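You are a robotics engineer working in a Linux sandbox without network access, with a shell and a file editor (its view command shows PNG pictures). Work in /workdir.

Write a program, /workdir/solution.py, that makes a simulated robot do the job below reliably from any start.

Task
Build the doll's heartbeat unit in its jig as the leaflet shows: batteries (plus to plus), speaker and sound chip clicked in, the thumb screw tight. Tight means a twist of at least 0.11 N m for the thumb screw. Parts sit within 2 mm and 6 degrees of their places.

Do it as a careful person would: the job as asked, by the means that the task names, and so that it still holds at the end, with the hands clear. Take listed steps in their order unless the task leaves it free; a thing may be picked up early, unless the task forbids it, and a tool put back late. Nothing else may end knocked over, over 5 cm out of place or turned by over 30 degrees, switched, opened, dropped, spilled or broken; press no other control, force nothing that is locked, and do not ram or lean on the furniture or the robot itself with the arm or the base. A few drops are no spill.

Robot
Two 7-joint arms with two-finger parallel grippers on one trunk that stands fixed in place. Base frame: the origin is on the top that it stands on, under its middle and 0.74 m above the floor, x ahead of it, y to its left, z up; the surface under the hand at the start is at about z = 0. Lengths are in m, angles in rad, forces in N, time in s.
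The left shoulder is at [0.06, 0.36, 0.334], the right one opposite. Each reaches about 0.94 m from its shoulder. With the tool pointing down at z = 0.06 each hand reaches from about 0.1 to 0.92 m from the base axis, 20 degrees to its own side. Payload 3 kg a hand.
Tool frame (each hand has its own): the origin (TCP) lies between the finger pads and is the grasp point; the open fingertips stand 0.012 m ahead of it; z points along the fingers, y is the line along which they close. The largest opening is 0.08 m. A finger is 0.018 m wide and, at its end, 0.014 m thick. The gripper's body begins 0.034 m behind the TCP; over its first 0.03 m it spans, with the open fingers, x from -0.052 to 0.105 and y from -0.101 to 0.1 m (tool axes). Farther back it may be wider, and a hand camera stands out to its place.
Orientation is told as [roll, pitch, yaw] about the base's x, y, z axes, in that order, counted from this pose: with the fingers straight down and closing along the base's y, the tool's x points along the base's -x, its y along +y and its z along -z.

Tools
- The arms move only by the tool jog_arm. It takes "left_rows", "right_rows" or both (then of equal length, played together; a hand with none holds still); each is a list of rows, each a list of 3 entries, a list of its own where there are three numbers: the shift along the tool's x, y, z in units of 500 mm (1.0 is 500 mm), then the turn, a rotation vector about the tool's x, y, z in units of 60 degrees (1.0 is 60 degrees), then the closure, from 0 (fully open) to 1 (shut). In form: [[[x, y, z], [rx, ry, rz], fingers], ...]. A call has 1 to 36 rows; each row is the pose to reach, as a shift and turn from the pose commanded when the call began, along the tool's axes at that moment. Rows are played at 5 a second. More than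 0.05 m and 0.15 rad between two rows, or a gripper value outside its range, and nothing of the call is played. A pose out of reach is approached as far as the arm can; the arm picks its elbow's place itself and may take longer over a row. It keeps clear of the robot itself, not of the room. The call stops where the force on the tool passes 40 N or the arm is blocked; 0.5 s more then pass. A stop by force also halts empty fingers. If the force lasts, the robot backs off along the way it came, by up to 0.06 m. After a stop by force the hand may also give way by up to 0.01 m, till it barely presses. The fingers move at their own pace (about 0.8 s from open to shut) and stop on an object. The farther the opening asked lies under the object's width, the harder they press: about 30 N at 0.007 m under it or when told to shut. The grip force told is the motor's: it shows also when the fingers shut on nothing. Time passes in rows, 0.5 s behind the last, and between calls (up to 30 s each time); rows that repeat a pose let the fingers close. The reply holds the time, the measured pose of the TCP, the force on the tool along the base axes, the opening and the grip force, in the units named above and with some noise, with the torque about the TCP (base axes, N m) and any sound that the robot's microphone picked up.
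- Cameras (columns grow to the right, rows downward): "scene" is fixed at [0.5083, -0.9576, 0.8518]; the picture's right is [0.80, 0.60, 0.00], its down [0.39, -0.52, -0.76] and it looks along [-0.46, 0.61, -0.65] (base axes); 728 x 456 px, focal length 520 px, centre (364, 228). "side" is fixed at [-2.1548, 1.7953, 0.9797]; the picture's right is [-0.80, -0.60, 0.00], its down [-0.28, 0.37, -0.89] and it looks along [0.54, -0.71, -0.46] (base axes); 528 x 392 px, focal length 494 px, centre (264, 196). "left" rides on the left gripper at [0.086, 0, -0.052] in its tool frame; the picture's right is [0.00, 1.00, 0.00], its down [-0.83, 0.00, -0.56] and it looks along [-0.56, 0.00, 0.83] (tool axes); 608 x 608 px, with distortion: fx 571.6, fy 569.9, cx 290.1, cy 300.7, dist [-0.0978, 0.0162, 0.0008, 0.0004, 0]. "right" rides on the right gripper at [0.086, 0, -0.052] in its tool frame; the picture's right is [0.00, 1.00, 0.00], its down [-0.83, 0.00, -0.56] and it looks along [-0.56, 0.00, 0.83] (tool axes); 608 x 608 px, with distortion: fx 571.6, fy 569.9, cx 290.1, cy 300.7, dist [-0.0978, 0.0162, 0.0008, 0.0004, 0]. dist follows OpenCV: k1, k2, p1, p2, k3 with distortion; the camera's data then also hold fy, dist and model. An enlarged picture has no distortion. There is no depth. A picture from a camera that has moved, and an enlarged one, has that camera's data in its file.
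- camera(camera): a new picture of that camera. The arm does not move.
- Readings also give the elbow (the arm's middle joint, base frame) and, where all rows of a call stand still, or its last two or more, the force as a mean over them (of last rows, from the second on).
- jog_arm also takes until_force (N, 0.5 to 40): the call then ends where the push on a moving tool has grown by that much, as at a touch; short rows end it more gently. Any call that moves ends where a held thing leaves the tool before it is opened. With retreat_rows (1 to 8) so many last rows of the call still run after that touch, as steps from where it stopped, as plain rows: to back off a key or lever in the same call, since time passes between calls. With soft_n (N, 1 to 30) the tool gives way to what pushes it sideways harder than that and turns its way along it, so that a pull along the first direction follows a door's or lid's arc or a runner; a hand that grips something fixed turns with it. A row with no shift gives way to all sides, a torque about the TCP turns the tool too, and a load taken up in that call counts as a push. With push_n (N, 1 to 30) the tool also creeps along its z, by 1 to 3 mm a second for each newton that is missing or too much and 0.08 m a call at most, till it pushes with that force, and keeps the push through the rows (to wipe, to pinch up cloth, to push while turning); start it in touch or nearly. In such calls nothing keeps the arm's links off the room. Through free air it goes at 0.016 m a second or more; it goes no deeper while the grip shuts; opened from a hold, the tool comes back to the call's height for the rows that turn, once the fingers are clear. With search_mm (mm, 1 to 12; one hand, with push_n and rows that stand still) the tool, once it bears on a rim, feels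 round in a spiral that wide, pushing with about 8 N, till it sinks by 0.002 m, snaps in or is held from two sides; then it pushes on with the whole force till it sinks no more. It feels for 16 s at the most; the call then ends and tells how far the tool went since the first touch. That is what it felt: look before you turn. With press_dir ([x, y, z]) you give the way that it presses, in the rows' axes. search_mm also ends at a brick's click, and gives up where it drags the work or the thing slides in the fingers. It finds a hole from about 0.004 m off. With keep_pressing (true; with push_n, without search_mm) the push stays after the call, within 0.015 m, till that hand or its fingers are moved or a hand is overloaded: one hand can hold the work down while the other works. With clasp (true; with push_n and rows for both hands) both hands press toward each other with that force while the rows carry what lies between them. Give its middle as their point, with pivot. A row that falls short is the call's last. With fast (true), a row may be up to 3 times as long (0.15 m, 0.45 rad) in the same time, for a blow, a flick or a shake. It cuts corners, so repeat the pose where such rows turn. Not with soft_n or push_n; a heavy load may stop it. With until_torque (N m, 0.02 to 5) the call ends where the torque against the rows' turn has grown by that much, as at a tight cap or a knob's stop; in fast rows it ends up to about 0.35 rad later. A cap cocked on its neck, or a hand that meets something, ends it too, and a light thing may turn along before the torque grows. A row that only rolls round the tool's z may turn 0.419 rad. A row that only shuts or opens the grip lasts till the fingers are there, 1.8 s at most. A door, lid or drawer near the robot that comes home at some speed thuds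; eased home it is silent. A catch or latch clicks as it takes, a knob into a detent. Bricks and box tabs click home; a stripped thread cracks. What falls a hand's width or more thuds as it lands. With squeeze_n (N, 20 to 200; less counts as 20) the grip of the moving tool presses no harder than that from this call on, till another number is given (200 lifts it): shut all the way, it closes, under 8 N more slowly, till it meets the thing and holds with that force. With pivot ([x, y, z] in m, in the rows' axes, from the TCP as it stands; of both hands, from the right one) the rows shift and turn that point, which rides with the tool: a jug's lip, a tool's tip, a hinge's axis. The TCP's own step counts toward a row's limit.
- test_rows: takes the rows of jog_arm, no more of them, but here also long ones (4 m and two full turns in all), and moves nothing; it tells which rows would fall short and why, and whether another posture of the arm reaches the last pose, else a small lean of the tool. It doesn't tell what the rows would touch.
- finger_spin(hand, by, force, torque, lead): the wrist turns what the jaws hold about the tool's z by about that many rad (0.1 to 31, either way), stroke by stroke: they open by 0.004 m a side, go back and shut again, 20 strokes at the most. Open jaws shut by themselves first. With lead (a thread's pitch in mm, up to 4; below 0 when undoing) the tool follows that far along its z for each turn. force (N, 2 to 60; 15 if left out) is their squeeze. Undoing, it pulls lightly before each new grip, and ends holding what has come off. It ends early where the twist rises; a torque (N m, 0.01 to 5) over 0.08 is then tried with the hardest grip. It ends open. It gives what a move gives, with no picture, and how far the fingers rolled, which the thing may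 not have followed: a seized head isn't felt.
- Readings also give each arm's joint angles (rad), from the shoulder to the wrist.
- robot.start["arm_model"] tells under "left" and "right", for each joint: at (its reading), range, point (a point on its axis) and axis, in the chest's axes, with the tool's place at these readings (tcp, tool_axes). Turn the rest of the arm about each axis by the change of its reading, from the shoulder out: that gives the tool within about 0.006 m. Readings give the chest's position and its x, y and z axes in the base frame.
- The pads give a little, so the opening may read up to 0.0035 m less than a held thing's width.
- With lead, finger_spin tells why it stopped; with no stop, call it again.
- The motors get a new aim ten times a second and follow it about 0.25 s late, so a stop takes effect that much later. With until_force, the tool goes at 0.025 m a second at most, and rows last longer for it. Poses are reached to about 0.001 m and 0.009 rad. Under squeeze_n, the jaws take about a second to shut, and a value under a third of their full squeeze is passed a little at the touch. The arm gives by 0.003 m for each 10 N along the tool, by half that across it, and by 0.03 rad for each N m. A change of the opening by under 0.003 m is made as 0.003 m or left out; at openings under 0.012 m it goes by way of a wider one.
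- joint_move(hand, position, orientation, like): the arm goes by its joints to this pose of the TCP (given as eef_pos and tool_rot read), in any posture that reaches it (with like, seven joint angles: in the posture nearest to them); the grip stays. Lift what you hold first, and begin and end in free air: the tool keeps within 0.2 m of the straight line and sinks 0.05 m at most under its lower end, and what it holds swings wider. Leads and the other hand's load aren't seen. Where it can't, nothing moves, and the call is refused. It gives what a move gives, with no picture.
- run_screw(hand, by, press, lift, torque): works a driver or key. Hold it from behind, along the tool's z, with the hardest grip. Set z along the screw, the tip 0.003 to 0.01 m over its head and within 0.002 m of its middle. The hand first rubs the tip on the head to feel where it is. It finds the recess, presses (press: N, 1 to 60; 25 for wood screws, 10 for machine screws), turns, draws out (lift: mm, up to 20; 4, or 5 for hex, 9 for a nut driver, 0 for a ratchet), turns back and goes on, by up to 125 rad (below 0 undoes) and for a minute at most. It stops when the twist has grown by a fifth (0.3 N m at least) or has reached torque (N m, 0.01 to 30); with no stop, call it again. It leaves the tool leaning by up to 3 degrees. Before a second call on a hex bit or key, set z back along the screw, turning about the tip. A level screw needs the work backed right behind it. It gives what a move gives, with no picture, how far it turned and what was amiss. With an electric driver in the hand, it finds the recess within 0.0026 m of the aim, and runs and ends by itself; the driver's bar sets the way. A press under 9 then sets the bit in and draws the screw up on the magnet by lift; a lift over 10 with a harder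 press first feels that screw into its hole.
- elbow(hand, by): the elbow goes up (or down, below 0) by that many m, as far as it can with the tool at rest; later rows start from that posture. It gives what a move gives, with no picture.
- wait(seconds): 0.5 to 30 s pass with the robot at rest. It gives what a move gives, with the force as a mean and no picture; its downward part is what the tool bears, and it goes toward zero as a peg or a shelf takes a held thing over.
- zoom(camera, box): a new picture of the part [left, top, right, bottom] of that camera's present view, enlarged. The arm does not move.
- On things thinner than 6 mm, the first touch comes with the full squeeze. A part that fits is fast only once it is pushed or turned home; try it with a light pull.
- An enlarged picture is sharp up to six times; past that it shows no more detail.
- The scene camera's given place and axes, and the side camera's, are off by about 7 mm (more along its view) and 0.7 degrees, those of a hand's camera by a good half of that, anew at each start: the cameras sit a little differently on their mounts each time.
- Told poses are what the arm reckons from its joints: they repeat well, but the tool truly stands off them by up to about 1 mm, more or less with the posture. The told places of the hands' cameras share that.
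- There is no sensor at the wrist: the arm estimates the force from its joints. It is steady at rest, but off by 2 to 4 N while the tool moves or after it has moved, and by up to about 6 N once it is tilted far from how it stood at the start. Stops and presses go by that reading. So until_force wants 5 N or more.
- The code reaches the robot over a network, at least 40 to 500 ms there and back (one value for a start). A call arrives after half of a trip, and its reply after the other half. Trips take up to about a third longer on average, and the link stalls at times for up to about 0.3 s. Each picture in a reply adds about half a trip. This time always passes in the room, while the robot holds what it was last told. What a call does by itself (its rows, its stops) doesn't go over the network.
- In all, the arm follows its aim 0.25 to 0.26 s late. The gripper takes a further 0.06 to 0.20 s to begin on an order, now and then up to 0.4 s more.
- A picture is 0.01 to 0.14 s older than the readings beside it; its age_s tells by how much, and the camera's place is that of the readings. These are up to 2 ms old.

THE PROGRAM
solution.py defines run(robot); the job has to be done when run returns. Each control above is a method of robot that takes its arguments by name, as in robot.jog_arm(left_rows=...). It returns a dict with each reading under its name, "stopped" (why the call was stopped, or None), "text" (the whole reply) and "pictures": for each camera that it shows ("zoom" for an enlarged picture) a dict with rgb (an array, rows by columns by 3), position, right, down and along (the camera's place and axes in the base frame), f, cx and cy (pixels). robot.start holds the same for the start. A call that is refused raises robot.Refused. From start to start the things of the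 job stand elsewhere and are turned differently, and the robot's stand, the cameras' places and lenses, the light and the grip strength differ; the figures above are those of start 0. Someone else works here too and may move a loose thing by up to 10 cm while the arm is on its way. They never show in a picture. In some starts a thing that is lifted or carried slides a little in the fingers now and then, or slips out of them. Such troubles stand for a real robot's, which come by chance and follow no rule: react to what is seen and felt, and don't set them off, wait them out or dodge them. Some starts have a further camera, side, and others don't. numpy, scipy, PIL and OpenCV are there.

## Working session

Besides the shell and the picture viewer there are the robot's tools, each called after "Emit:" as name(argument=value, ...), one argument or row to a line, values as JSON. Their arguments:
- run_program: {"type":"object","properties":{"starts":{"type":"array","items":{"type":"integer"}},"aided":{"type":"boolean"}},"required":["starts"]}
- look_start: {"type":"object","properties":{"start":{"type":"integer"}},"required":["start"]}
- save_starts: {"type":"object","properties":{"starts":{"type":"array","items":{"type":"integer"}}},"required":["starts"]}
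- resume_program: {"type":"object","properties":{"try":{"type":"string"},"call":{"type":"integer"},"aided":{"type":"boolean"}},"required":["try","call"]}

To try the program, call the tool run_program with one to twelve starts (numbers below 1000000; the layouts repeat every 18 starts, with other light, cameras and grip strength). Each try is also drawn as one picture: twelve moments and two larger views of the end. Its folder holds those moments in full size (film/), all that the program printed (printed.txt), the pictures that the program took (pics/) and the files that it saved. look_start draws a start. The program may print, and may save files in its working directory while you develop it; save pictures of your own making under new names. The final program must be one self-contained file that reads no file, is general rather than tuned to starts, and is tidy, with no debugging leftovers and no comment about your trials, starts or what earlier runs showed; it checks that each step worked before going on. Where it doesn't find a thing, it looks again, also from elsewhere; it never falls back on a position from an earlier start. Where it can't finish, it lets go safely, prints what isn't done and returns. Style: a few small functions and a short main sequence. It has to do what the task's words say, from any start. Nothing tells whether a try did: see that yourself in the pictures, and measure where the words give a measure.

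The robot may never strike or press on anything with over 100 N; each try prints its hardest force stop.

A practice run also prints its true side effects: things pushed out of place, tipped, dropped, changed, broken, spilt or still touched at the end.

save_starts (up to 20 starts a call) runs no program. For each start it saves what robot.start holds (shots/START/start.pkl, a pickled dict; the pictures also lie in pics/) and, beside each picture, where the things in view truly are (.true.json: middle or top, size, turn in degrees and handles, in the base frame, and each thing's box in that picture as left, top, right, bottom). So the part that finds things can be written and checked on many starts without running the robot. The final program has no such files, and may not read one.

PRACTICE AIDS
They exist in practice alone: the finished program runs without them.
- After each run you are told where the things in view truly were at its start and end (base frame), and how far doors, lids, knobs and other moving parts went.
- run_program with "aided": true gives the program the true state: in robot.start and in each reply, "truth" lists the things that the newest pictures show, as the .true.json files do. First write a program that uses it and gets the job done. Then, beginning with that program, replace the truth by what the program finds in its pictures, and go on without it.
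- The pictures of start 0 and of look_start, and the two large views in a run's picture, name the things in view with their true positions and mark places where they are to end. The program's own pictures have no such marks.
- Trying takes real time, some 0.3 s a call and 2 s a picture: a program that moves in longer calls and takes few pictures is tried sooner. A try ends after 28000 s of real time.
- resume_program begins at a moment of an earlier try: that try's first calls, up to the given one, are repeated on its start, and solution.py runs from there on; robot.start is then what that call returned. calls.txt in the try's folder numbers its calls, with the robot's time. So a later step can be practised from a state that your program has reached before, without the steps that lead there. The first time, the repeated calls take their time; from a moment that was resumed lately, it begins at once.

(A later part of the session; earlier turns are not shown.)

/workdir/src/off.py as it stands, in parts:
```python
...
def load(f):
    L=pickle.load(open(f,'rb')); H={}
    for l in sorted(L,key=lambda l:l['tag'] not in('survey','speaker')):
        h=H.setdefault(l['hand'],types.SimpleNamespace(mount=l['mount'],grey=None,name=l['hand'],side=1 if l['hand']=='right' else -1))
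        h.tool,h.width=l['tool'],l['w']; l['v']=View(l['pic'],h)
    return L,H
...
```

View /workdir/runs/041_start207/film.png

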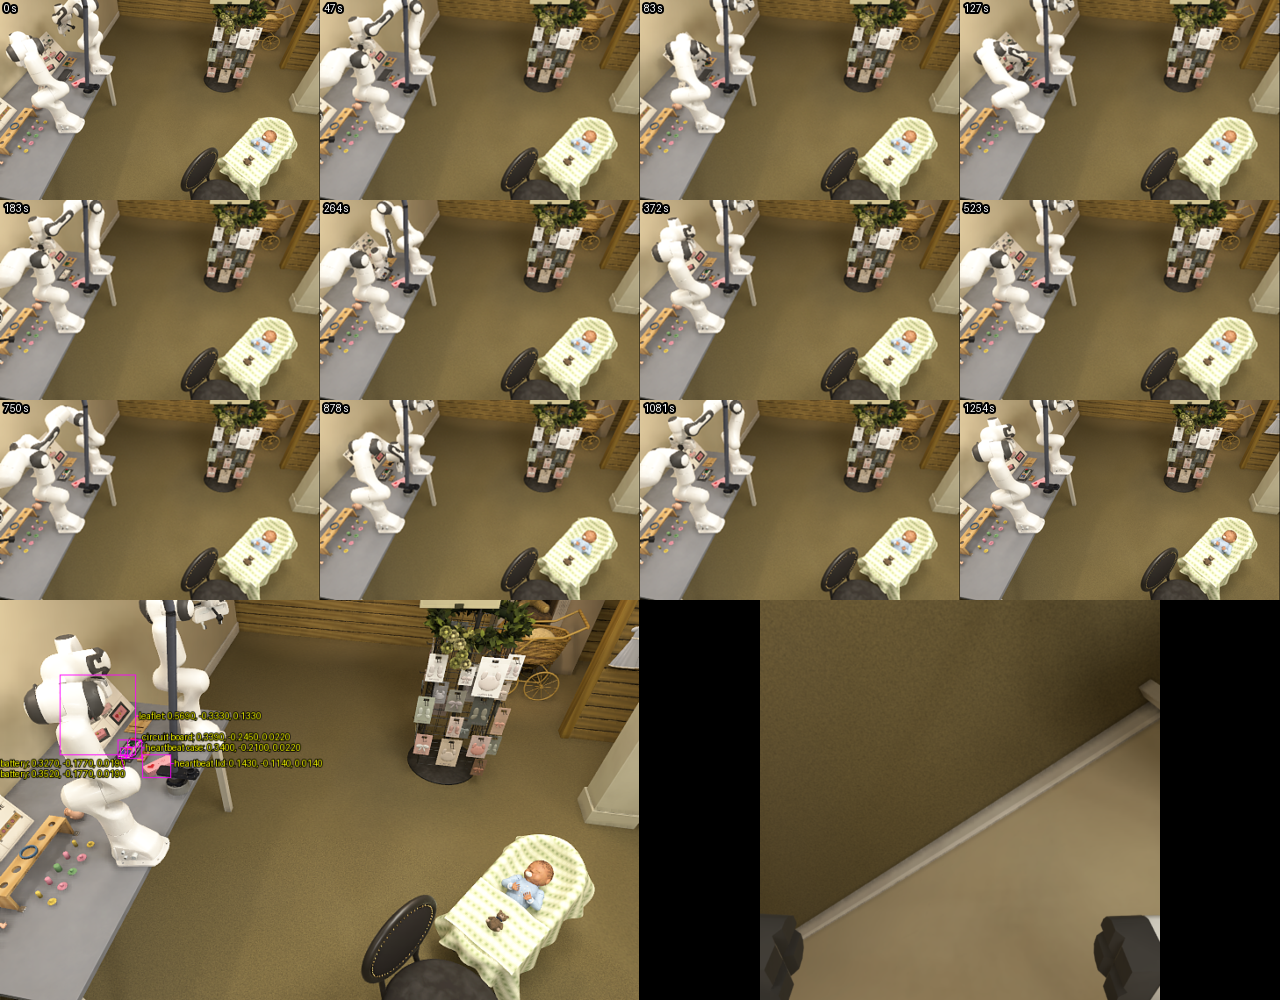

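```bash
cd /workdir; ls runs/041_start207 runs/041_start207/pics | head -20; sed -n 1,3p runs/041_start207/calls.txt | cut -c1-300; cat dev/s dev/r
```

```text
runs/041_start207:
calls.txt
film
film.png
pics
printed.txt
solution.py

runs/041_start207/pics:
000_left.json
000_left.png
000_right.json
000_right.png
000_scene.json
000_scene.png
000_side.json
000_side.png
013_right.json
013_right.png
016_right.json
1 1.4 s jog_arm
2 3.0 s jog_arm
3 5.8 s joint_move
#!/bin/bash
# summary of a batch
cd /workdir/runs; b=${1:-$(ls -d * | tail -1 | cut -c1-3)}
for d in ${b}_*; do echo "== $d: done $(grep -c 'DONE' $d/out.txt) feel $(grep -c ' feel ' $d/out.txt) $(tail -1 $d/out.txt)"; egrep 'TROUBLE|STOP|SHORT|REFUSED|Error' $d/out.txt | sed 's/; the commanded.*//; s/jog_arm stopped in//; s/TROUBLE in //' | cut -c1-${2:-150} | head -${3:-10}; done
#!/bin/bash
# rescue-related lines of a run (repeats folded): r RUN [from regex] [regex] [cols]
cd /workdir/runs; sed -n "/${2:-DROPPED\|left the tool}/,\$p" $1/out.txt | egrep "${3:-DROPPED|tell_lie|TROUBLE|STOP|REFUSED|SHORT|pass_on|DONE|Error|snatch}" | sed 's/; the commanded.*//; s/TROUBLE in //; s/np.float64//g; s/  */ /g; s/thumb //g; s/sound //g; s/ -*0\.[0-9]* -*0\.[0-9]* / /' | awk '{k=$3 $4 $5 $6 $7 $8 $9; if (c[k]++<2) print}' | cut -c1-${4:-125}
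```

```bash
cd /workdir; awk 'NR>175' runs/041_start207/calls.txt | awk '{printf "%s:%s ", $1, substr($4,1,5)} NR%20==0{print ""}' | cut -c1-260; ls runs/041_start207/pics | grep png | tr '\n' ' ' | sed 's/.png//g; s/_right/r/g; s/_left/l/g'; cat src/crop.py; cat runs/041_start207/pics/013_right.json
```

```text
176:jog_a 177:joint 178:joint 179:joint 180:joint 181:jog_a 182:camer 183:jog_a 184:camer 185:jog_a 186:camer 187:jog_a 188:jog_a 189:camer 190:jog_a 191:jog_a 192:jog_a 193:jog_a 194:camer 195:jog_a 
196:jog_a 197:jog_a 198:jog_a 199:jog_a 200:jog_a 201:jog_a 202:jog_a 203:jog_a 204:jog_a 205:camer 206:jog_a 207:camer 208:jog_a 209:camer 210:jog_a 211:jog_a 212:camer 213:jog_a 214:jog_a 215:jog_a 
216:jog_a 217:joint 218:joint 219:joint 220:joint 221:jog_a 222:joint 223:camer 224:elbow 225:joint 226:camer 227:elbow 228:joint 229:camer 230:joint 231:camer 232:joint 233:camer 234:jog_a 235:joint 
236:joint 237:joint 238:joint 239:jog_a 240:jog_a 241:jog_a 242:jog_a 243:jog_a 244:jog_a 245:joint 246:joint 247:joint 248:joint 249:jog_a 250:joint 251:camer 252:elbow 253:joint 254:camer 255:elbow 
256:joint 257:camer 258:joint 259:camer 260:joint 261:camer 262:jog_a 263:joint 264:joint 265:joint 266:joint 267:jog_a 268:jog_a 269:jog_a 270:jog_a 271:jog_a 272:jog_a 273:joint 274:joint 275:joint 
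276:joint 277:jog_a 278:joint 279:camer 280:elbow 281:joint 282:camer 283:elbow 284:joint 285:camer 286:joint 287:camer 288:joint 289:camer 290:jog_a 291:joint 292:joint 293:joint 294:joint 295:jog_a 
296:jog_a 297:jog_a 298:jog_a 299:jog_a 300:jog_a 301:joint 302:joint 303:joint 304:joint 305:jog_a 306:joint 307:camer 308:elbow 309:joint 310:camer 311:elbow 312:joint 313:camer 314:joint 315:camer 
316:joint 317:camer 318:jog_a 319:joint 320:joint 321:joint 322:joint 323:jog_a 324:jog_a 325:jog_a 326:jog_a 327:jog_a 328:jog_a 329:joint 330:joint 331:joint 332:joint 333:jog_a 334:joint 335:camer 
336:elbow 337:joint 338:camer 339:elbow 340:joint 341:camer 342:joint 343:camer 344:joint 345:camer 346:jog_a 347:joint 348:joint 349:joint 350:joint 351:jog_a 352:jog_a 353:jog_a 354:jog_a 355:jog_a 
356:jog_a 357:joint 358:joint 359:joint 360:joint 361:jog_a 362:joint 363:camer 364:elbow 365:joint 366:camer 367:elbow 368:joint 369:camer 370:joint 371:camer 372:joint 373:camer 374:jog_a 375:joint 
376:joint 377:joint 378:joint 379:jog_a 380:jog_a 381:jog_a 382:jog_a 383:jog_a 384:jog_a 385:joint 386:joint 387:joint 388:joint 389:jog_a 390:joint 391:camer 392:elbow 393:joint 394:camer 395:elbow 
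396:joint 397:camer 398:joint 399:camer 400:joint 401:camer 402:jog_a 403:joint 404:joint 405:joint 406:joint 407:jog_a 408:jog_a 409:jog_a 410:jog_a 411:jog_a 412:jog_a 413:joint 414:joint 415:joint 
416:joint 417:jog_a 418:joint 419:camer 420:elbow 421:joint 422:camer 423:elbow 424:joint 425:camer 426:joint 427:camer 428:joint 429:camer 430:jog_a 431:joint 432:joint 433:joint 434:joint 435:jog_a 
436:jog_a 437:jog_a 438:jog_a 439:jog_a 440:jog_a 441:joint 442:joint 443:joint 444:joint 445:jog_a 446:joint 447:camer 448:elbow 449:joint 450:camer 451:elbow 452:joint 453:camer 454:joint 455:camer 
456:joint 457:camer 458:jog_a 459:joint 460:joint 461:joint 462:joint 463:jog_a 464:jog_a 465:jog_a 466:jog_a 467:jog_a 468:jog_a 469:joint 470:joint 471:joint 472:joint 473:jog_a 474:joint 475:camer 
476:elbow 477:joint 478:camer 479:elbow 480:joint 481:camer 482:elbow 483:joint 484:camer 485:joint 486:camer 487:jog_a 488:joint 489:joint 490:joint 491:joint 492:jog_a 493:jog_a 494:jog_a 495:jog_a 
496:jog_a 497:jog_a 498:joint 499:joint 500:joint 501:joint 502:jog_a 503:joint 504:camer 505:elbow 506:joint 507:camer 508:elbow 509:joint 510:camer 511:joint 512:camer 513:joint 514:camer 515:jog_a 
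516:joint 517:joint 518:joint 519:joint 520:jog_a 521:jog_a 522:jog_a 523:jog_a 524:jog_a 525:jog_a 
000l 000r 000_scene 000_side 013r 016r 020r 023r 025r 029r 032r 035r 037r 040r 048l 051l 054l 056l 059l 062l 064l 067l 071l 077l 100l 102l 111r 113r 116r 119r 125r 137r 139r 141r 145r 150r 172r 176r 179r 181r 183r 188r 190r 192r 196r 201r 208r 210r 218l 220l 222l 225l 231l 243l 245l 247l 251l 262r 266r 269r 271r 273r 293r 296r 299r 301r 303r 323r 326r 329r 331r 333r 353r 356r 359r 361r 363r 382r 386r 389r 391r 393r 412r 415r 418r 420r 423r 442r 445r 448r 450r 452r 471r 474r 477r 479r 481r 500r 503r 506r 508r 510r 529r 532r 535r 538r 540r 559r 562r 565r 567r 569r from show import *
# crop.py RUN n x y z [half_px] ... crops round a base point
def crop(v,p,h=70,s=4):
    u=v.pixels(apply(inv(v.camera),np.array([p],float)))[0].astype(int)
    im=np.pad(v.rgb.clip(0,255).astype(np.uint8),((h,h),(h,h),(0,0)))
    u=u.clip(0,607)
    return cv2.resize(im[u[1]:u[1]+2*h,u[0]:u[0]+2*h],None,fx=s,fy=s,interpolation=cv2.INTER_CUBIC)
if __name__=='__main__':
    ims=[];h=100
    for a in sys.argv[1:]:
        if 'start' in a: V,M=loadrun(a); continue
        if ',' in a: p=[float(x) for x in a.split(',')]; continue
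        if a[0]=='h': h=int(a[1:]); continue
        n=min(V,key=lambda k:abs(k-int(a))); a=str(n); im=crop(view(V[n]),p,h,200/h); cv2.putText(im,a,(5,25),0,.8,(255,255,0),2); ims.append(im)
    mont(ims,'/tmp/a.png',min(3,len(ims)) if len(ims)!=4 else 2)
{"position": [0.2911, -0.1205, 0.4602], "right": [-1.0, -0.0007, 0.0014], "down": [-0.0007, 1.0, -0.0037], "along": [-0.0014, -0.0037, -1.0], "f": 571.6, "cx": 290.1, "cy": 300.7, "fy": 569.9, "dist": [-0.0978, 0.0162, 0.0008, 0.0004, 0], "model": "radial", "age_s": 0.038}
```

```bash
cd /workdir && cat > dev/mp.py <<'E'
import sys,cv2,numpy as np,glob,json
run=sys.argv[1]; size=int(sys.argv[2]); ims=[]
for n in sys.argv[3:]:
    f=glob.glob(f'/workdir/runs/{run}/pics/{int(n):03d}_*.png')[0]
    im=cv2.resize(cv2.imread(f),(size,size),interpolation=cv2.INTER_AREA); j=json.load(open(f[:-3]+'json'))
    cv2.putText(im,f.split('/')[-1][:-4]+' %d %d %d'%tuple(np.array(j['position'])*1000),(5,18),0,.5,(0,255,255),1); ims.append(im)
c=min(len(ims),1300//size)
while len(ims)%c: ims.append(ims[0]*0)
cv2.imwrite('/tmp/a.png',np.vstack([np.hstack(ims[i:i+c]) for i in range(0,len(ims),c)]))
E
python dev/mp.py 041_start207 420 13 29 218 220 222 225 231 243 245 247 251 262
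```

```text
(no output)
```

View /tmp/a.png

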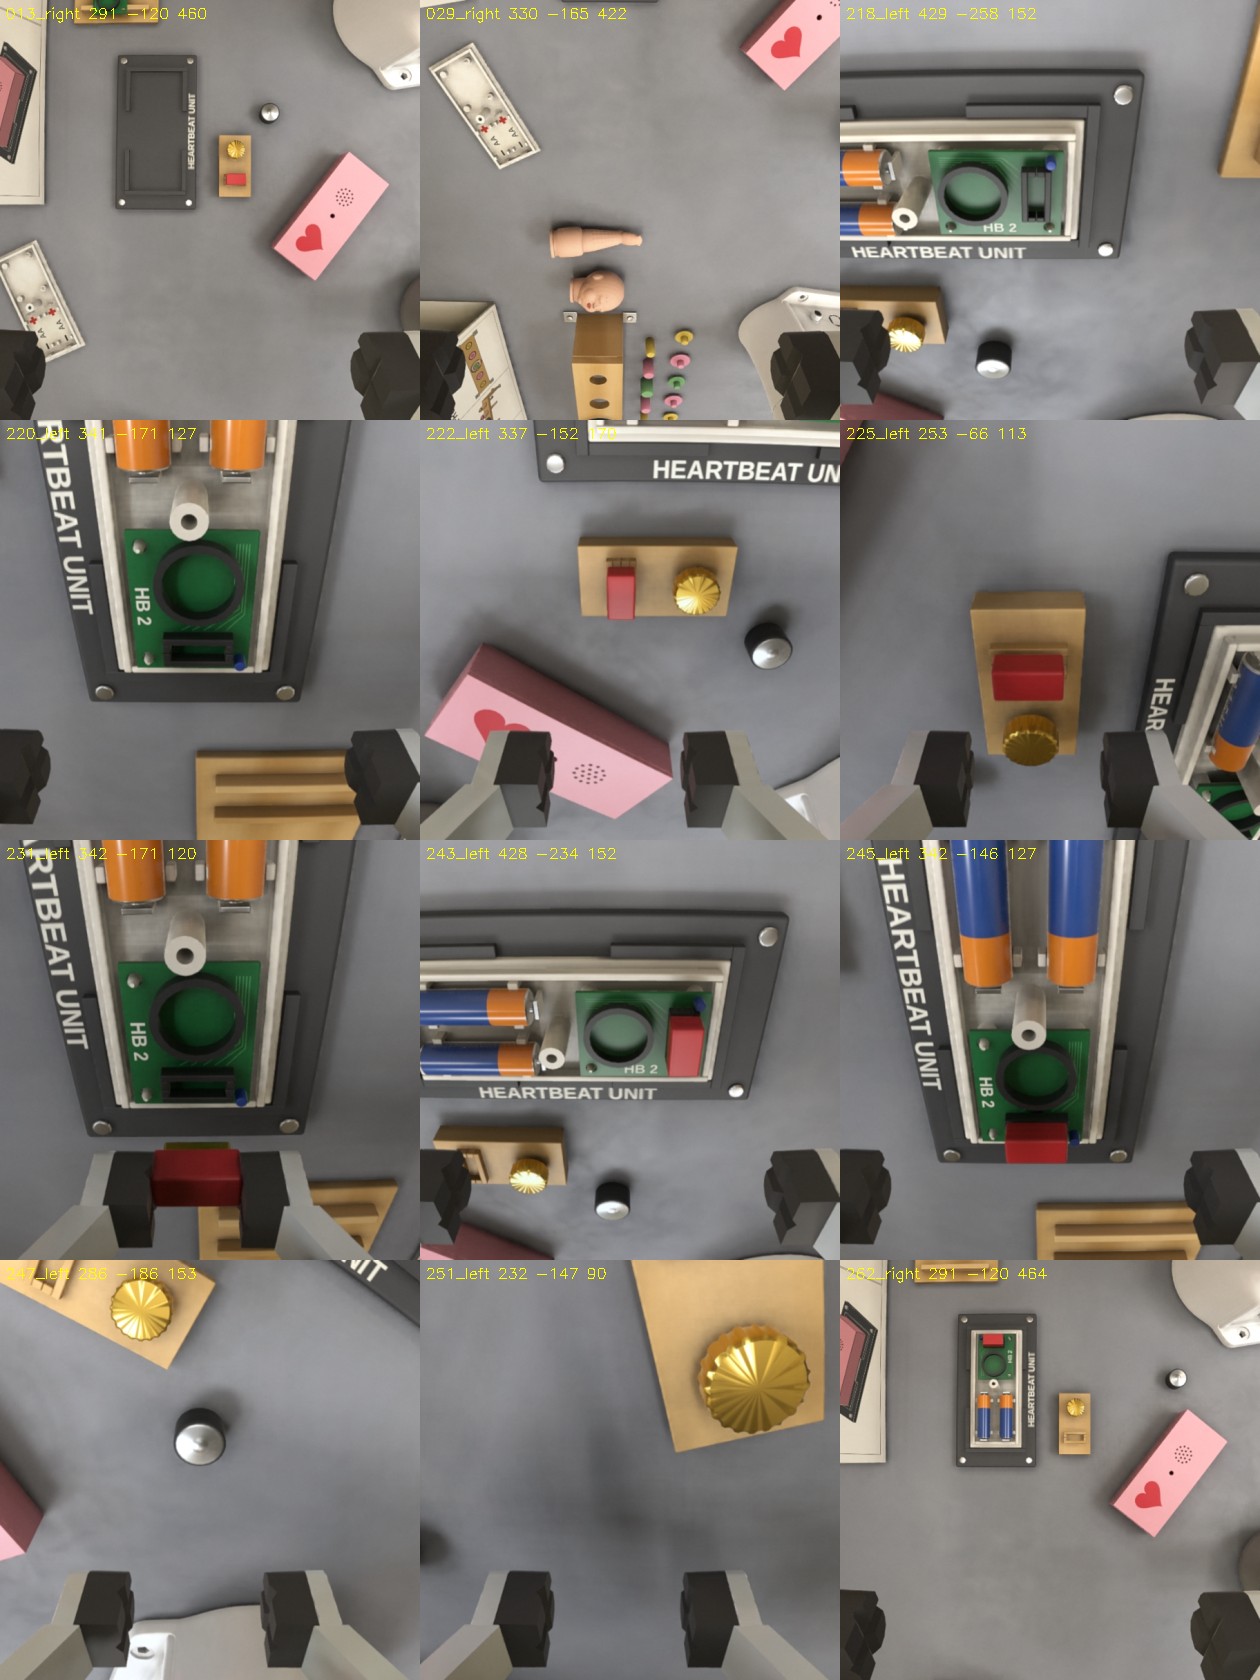

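```bash
cd /workdir && cat src/build; cat src/ed.py; cat src/hook.py; grep -rh "test_rows" dev/*.py src/*.py src/old*/*.py 2>/dev/null | head; for r in 200 204 210 201 206; do echo == $r; awk '{printf "%s", substr($4,1,1)=="j"?(substr($4,3,1)=="g"?".":"J"):substr($4,1,1)}' runs/041_start$r/calls.txt | fold -w 200; echo; done
```

```text
#!/bin/bash
cd /workdir/src; cat p1_head.py p2_shapes.py p3_view.py p4_hand.py p5_main.py $@ > ../solution.py; python -m py_compile ../solution.py && wc -l ../solution.py
def sub(f,a,b):
    s=open(f).read(); assert s.count(a)==1,(f,a,s.count(a)); open(f,'w').write(s.replace(a,b))
def between(f,a,b,new):
    s=open(f).read(); i=s.index(a); j=s.index(b,i) if b else len(s); open(f,'w').write(s[:i]+new+s[j:])


# ================= DEV HOOK
import pickle, time, traceback
np.set_printoptions(precision=1, suppress=True, linewidth=250)
OUT = open('out.txt', 'w'); NOW = dict(t=0, n=0, truth=None, depth=0); PICS = []; DUMP = []
def log(*a): print('%4.0f %3d' % (NOW['t'], NOW['n']), *a, file=OUT, flush=True)
def short(x):
    if isinstance(x, np.ndarray) and x.shape == (4, 4):
        return str(numbers(x @ DOWN if x[2, 2] < 0 else x)).replace('  ', ' ').replace('  ', ' ')
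    if isinstance(x, (Part, Hand)): return x.name
    if isinstance(x, (View, Bench)): return ''
    if isinstance(x, (tuple, list)): return ' '.join(short(y) for y in x)
    if isinstance(x, float): return '%.1f' % x
    return str(x)
def fk(m, q):
    T = np.eye(4); T[2, 3] = 334
    for a, b, p, ax in zip(q, m['at'], m['point'], m['axis']):
        R = np.eye(4); R[:3, :3] = Rotation.from_rotvec(np.array(ax) * (a - b)).as_matrix(); p = np.array(p) * 1e3
        T = T @ pose(*p) @ R @ pose(*-p)
    E = pose(*np.array(m['tcp']) * 1e3); E[:3, :3] = np.array(m['tool_axes']).T
    return T @ E
def bulge(start, hand, a, b):
    P = np.concatenate([apply(fk(start['arm_model'][hand], np.array(a) * (1 - s) + np.array(b) * s), np.r_[HAND_CORNERS, [[0, 0, 12], [0, 0, -200]]]) for s in np.linspace(0, 1, 21)])
    log('   SWING', hand, 'maxx %.0f minz %.0f leaf %.0f' % (P[:, 0].max(), P[:, 2].min(), (np.minimum(P[:, 0] - .51 * P[:, 2] - 450, 270 - P[:, 2])).max()), np.array(a), np.array(b))
class Spy:
    def __init__(self, robot): self.r = robot; self.start = robot.start; self.Refused = robot.Refused
    def __getattr__(self, name):
        def f(**k):
            try: r = getattr(self.r, name)(**k)
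            except self.Refused as e: log('REFUSED', name, e, k, NOW.get('J')); raise
            NOW['t'] = r.get('time', NOW['t']); NOW['n'] += 1
            if r.get('truth'): NOW['truth'] = r['truth']
            t = r.get('text', '')
            if name == 'joint_move' and 'J' in NOW: bulge(self.start, k['hand'], NOW['J'][k['hand'] == 'right'], r[k['hand'] + '_joint angles'])
            if name == 'elbow': log('   ELBOW', k['hand'], np.array(NOW['J'][k['hand'] == 'right']), np.array(r[k['hand'] + '_joint angles']), r[k['hand'] + '_elbow'])
            if 'left_joint angles' in r: NOW['J'] = r['left_joint angles'], r['right_joint angles']
            if 'heard' in t: log('   HEARD', t[t.index('heard'):][:60].split('\n')[0])
            st = r.get('stopped')
            if st and 'line' not in st and 'sank' not in st and 'rose to' not in st: log('   STOP', name, st[:150])
            if 'short' in t or 'reach' in t: log('   SHORT', [x for x in t.split('\n') if 'short' in x or 'reach' in x], r.get('left_joint angles'), r.get('right_joint angles'))
            if name == 'camera': NOW['pic'] = r['pictures'][k['camera']]
            return r
        return f
def tr(part):
    key = part.name.split()[-1]
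    return ' '.join('(%.0f %.0f %.0f-%.0f y%.0f t%.0f)' % (t['centre'][0] * 1e3, t['centre'][1] * 1e3, t['foot_top_z'][0] * 1e3, t['foot_top_z'][1] * 1e3, wrap(t['yaw'] + 90), t['tilt'])
                    for t in NOW['truth'] or [] if key in t['name'])
def spy(owner, name, show):
    f = getattr(owner, name) if owner else globals()[name]
    def g(*a, **k):
        try: r = f(*a, **k)
        except Trouble as e:
            if not getattr(e, 'told', 0): log('TROUBLE in', name, e, *[tr(x) for x in a if isinstance(x, Part)]); e.told = 1
            raise
        s = show(r, *a, **k)
        if s: log(name, s)
        return r
    setattr(owner, name, g) if owner else globals().__setitem__(name, g)
_view = View.__init__
def view_init(self, picture, hand):
    _view(self, picture, hand); self.n = NOW['n']
    DUMP.append(dict(n=self.n, hand=hand.name, tool=hand.tool.copy(), mount=hand.mount.copy(), w=hand.width, grey=hand.grey, truth=NOW['truth']))
View.__init__ = view_init
def lk(views, part, T): return ' '.join('%.2f' % v.shows(part.shape, T) for v in views)
def m_show(r, views, part, guess, *a, **k):
    DUMP.append(dict(measure=wname(part), views=[v.n for v in views], guess=guess, found=r, args=a))
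    return '%s %s d%s L %s %s' % (wname(part), short(r), short(inv(guess) @ r), lk(views, part, r), tr(part))
spy(None, 'measure', m_show)
spy(Bench, 'find', lambda r, b, part, *a: '%s %s %s' % (wname(r[0]), short(r[1]), tr(part)))
spy(None, 'calibrate', lambda r, b, h: '%s %s %s' % (h.name, r, short(b.jig)))
spy(None, 'choose', lambda r, b, part, *a: '---- %s %s' % (part.name, short(r)))
spy(None, 'close_on', lambda r, h, part, place, grasp, *a: 'w %.1f %s' % (h.width, short(r @ grasp)))
spy(None, 'check_hold', lambda r, h, part, held: 'slid %.1f w %.1f' % ((r - held)[2, 3], h.width))
spy(Hand, 'probe', lambda r, h, g, *a, **k: '%.1f %s at %s %s e%s' % ((inv(h.tool) @ g)[2, 3], a, short(h.tool), 'touch' * bool(h.stopped), (h.tool - h.aim)[:2, 3]))
spy(Hand, 'spin', lambda r, h, *a: '%s %s %s' % (r, a, short(h.tool)))
spy(Hand, 'move', lambda r, h, *g: 'off ' + str((h.tool - g[-1])[:3, 3]) if norm((g[-1] - h.tool)[:3, 3]) > 1.5 else '')
spy(None, 'spot', lambda r, v, part: '%s %.2f %s' % (wname(part), r[1], '' if r[0] is None else r[0][:3, 3]) if v else '')
spy(Hand, 'feel', lambda r, h: short(h.tool) + h.stopped[28:60])
def wname(w): return w.name + ('' if w.lie is None else '@%.0f' % np.degrees(np.arccos(w.lie[2, 2])) + 'e' * (w.width == 12))
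spy(None, 'tell_lie', lambda r, v, ways, p: (DUMP.append(dict(measure=wname(r[0]), views=[x.n for x in v], guess=p, found=r[1], lie=1)), '%s %s L %s %s' % (wname(r[0]), short(r[1]), lk(v, *r[:2]), tr(r[0])))[1])
spy(None, 'snatch', lambda r, b, p, pl: '%s w %.1f %s' % (b.hand.name, b.hand.width, short(b.hand.tool)))
spy(None, 'pass_on', lambda r, b, p, h: '%s %s' % (b.hand.name, short(r @ p.grasp @ DOWN)))
for _n in ('put', 'tighten', 'prepare', 'check_home', 'press', 'set_aside', 'fetch'): spy(None, _n, lambda *a, **k: '')
spy(Bench, 'find_leaflet', lambda r, b: short(b.right.leaflet))
spy(None, 'build_in', lambda r, b, part: 'DONE ' + part.name)
_run = run
def run(robot):
    try: _run(Spy(robot))
    except Exception: log(traceback.format_exc()); raise
    finally:
        log('END cpu %.0f' % time.process_time()); pickle.dump(DUMP, open('dump.pkl', 'wb'))
    if gz: log(h.robot.test_rows(**{h.name+'_rows':[[[0,0,(h.aim[2,3]-gz)/500],[0,0,0],0]]})['text'][:400])
        return 'row 3' not in robot.test_rows(left_rows=rows)['text']
== 200
..JJ.J.JceJceJceJcJc.Jc.c.c.c.c.JJJJc.c.c.c.c.c.c.c..c....c..................c.c....JJJJ.JceJceJcJcJc.J.c..c....c..................c.c.JJJJ.c.c.c..c....c..........c.c.c..c....c..........c.c.c..c....c.
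....c.c.c.c.c..c....c..........c.c.c..c....c..........JJJJ.c.c.c..c........J.JceJceJceJcJc.J.c.c.c..c....c.....c.c.c.c.c..c....c..fff...c.c.
== 204
..JJ.J.JceJceJcJcJc.Jc.c.c.c.c.JJJJc.c.c.c.c.c.c.c..c....c..................c.c.c.c.c..c....c.........c.c.c..c....c.........c.c.c..c........JJJJ.JceJceJcJcJc.J.c..c........eJ.JceJceJcJcJc.J.c..c....c.
....c.c.c.c.c..c....c..........JJJJ.c.c.c..c....c...........JJJJ.c.c.c..c........eJ.JceJceJcJcJc.J.J..........J.JceJceJcJcJc.J.J..........J.JceJceJcJcJc.J.c..c....JJ.c.c.....JJ........eJJJJ.JceJceJcJc
Jc.J.c.c.c..c....c.....c.c.c.c.c..c....c..fff...c.c.
== 210
..JJ.J.JceJceJcJcJc.Jc.c.c.c.c.JJJJc.c.c.c.c.c.c.c..c....c..................c.c.c.c.c..c....c.........c.c.c..c....c.........c.c.c..c....c.....c.c.c.c.c..c....c..........c.c.c..c....JJJJ.JceJceJcJcJc.J
JJJ.c.c.c.c.c.c..c....c............JJJJ.c.c.c..c....c.....c.c.c.c.c..c....c..fff...c.c....eJ.JceJceJcJcJc.J.JceJceJcJcJc.J.c.c.c.c..c...ff...c.c.
== 201
..JJ.J.JceJceJceJcJc.Jc.c.c.c.c.JJJJc.c.c.c.c.c.c.c..c....c.....c.c.c.c.c..c....c.........c.c.c..c....c..........c.c.c..c....c.....c.c.c.c.c..c....c..........c.c.c..c....eJJJJ.JceJceJcJcJc.JJJJ.c.c.c.
c.c.c..c....c............JJJJ.c.c.c..c....c.....c.c.c.c.c..c....c..fff...c.c.
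== 206
..eJJ.J.JceJceJcJcJc.Jc.c.c.c.c.JJJJc.c.c.c.c.c.c.c..c....eJJJJ.JceJceJcJcJc.J.c.c.c..c....c..................c.c.c.c.c..c....c.........JJJJ.c.c.c..c....c..........c.c.c..c....c.....c.c.c.c.c..c....c.
.........c.c.c..c....c..........JJJJ.c.c.c..c....c......c.c.c.c.c..c....c..fff...c.c.
```

```bash
cd /workdir && ls runs/041_start204/pics | grep png | tr '\n' ' ' | sed 's/.png//g; s/_right/r/g; s/_left/l/g'; echo;  ls runs/041_start210/pics | grep png | tr '\n' ' ' | sed 's/.png//g; s/_right/r/g; s/_left/l/g'; echo;  ls runs/041_start200/pics | grep png | tr '\n' ' ' | sed 's/.png//g; s/_right/r/g; s/_left/l/g'; tail -5 runs/041_start204/printed.txt | cut -c1-300
```

```text
000l 000r 000_scene 000_side 011r 015r 018r 021r 023r 027r 029r 032r 034r 037r 045l 048l 051l 053l 055l 058l 060l 063l 067l 073l 096l 099l 101l 104l 106l 110l 116l 128l 130l 132l 136l 142l 153l 155l 158l 161l 178r 181r 184r 186r 188r 193r 196r 210r 213r 217r 219r 221r 225r 229r 234r 241r 243r 245r 247r 249r 253r 258r 276l 278l 280l 283l 288l 307r 310r 312r 315r 329r 332r 335r 337r 339r 358r 361r 365r 367r 369r 388r 391r 394r 396r 398r 403r 406r 414l 416l 441r 444r 447r 449r 451r 455r 457r 459r 463r 468r 474r 476r 478r 480r 482r 486r 491r 502r 504r 
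000l 000r 000_scene 000_side 011r 015r 018r 021r 023r 027r 029r 032r 034r 037r 045l 048l 051l 053l 056l 059l 061l 064l 068l 074l 098l 100l 103l 105l 107l 111l 117l 128l 130l 133l 136l 142l 153l 156l 158l 161l 167l 174l 176l 178l 180l 183l 186l 191l 204l 206l 208l 211l 223r 226r 230r 232r 234r 242l 244l 247l 249l 251l 253l 256l 262l 282r 284r 286r 289r 295r 301r 303r 305r 308r 310r 313r 318r 329r 331r 340r 344r 347r 349r 351r 357r 360r 363r 365r 367r 372r 374r 376r 378r 381r 391r 393r 
000l 000r 000_scene 000_side 011r 015r 019r 023r 025r 029r 032r 035r 037r 040r 048l 051l 054l 056l 059l 062l 064l 067l 071l 077l 100l 103l 115r 119r 122r 124r 127r 132r 135r 141r 163r 165r 173l 175l 178l 181l 187l 199l 201l 203l 207l 212l 224l 227l 229l 232l 237l 244l 246l 248l 251l 253l 256l 261l 273l 275l 278l 281l 286l 304r 306r 308r 311r 324r 327r 330r 333r 335r 340r 342r 344r 347r 352r 359r 361r 363r 365r 367r 370r 376r 387r 389r 
```

```bash
cd /workdir && python dev/mp.py 041_start204 320 161 178 196 210 229 234 288 312 315 329 358 388 403 406 414 416 441 459 468 502 && cp /tmp/a.png /tmp/b.png && python dev/mp.py 041_start210 430 318 329 331 372 374 376 381 391 393
```

```text
(no output)
```

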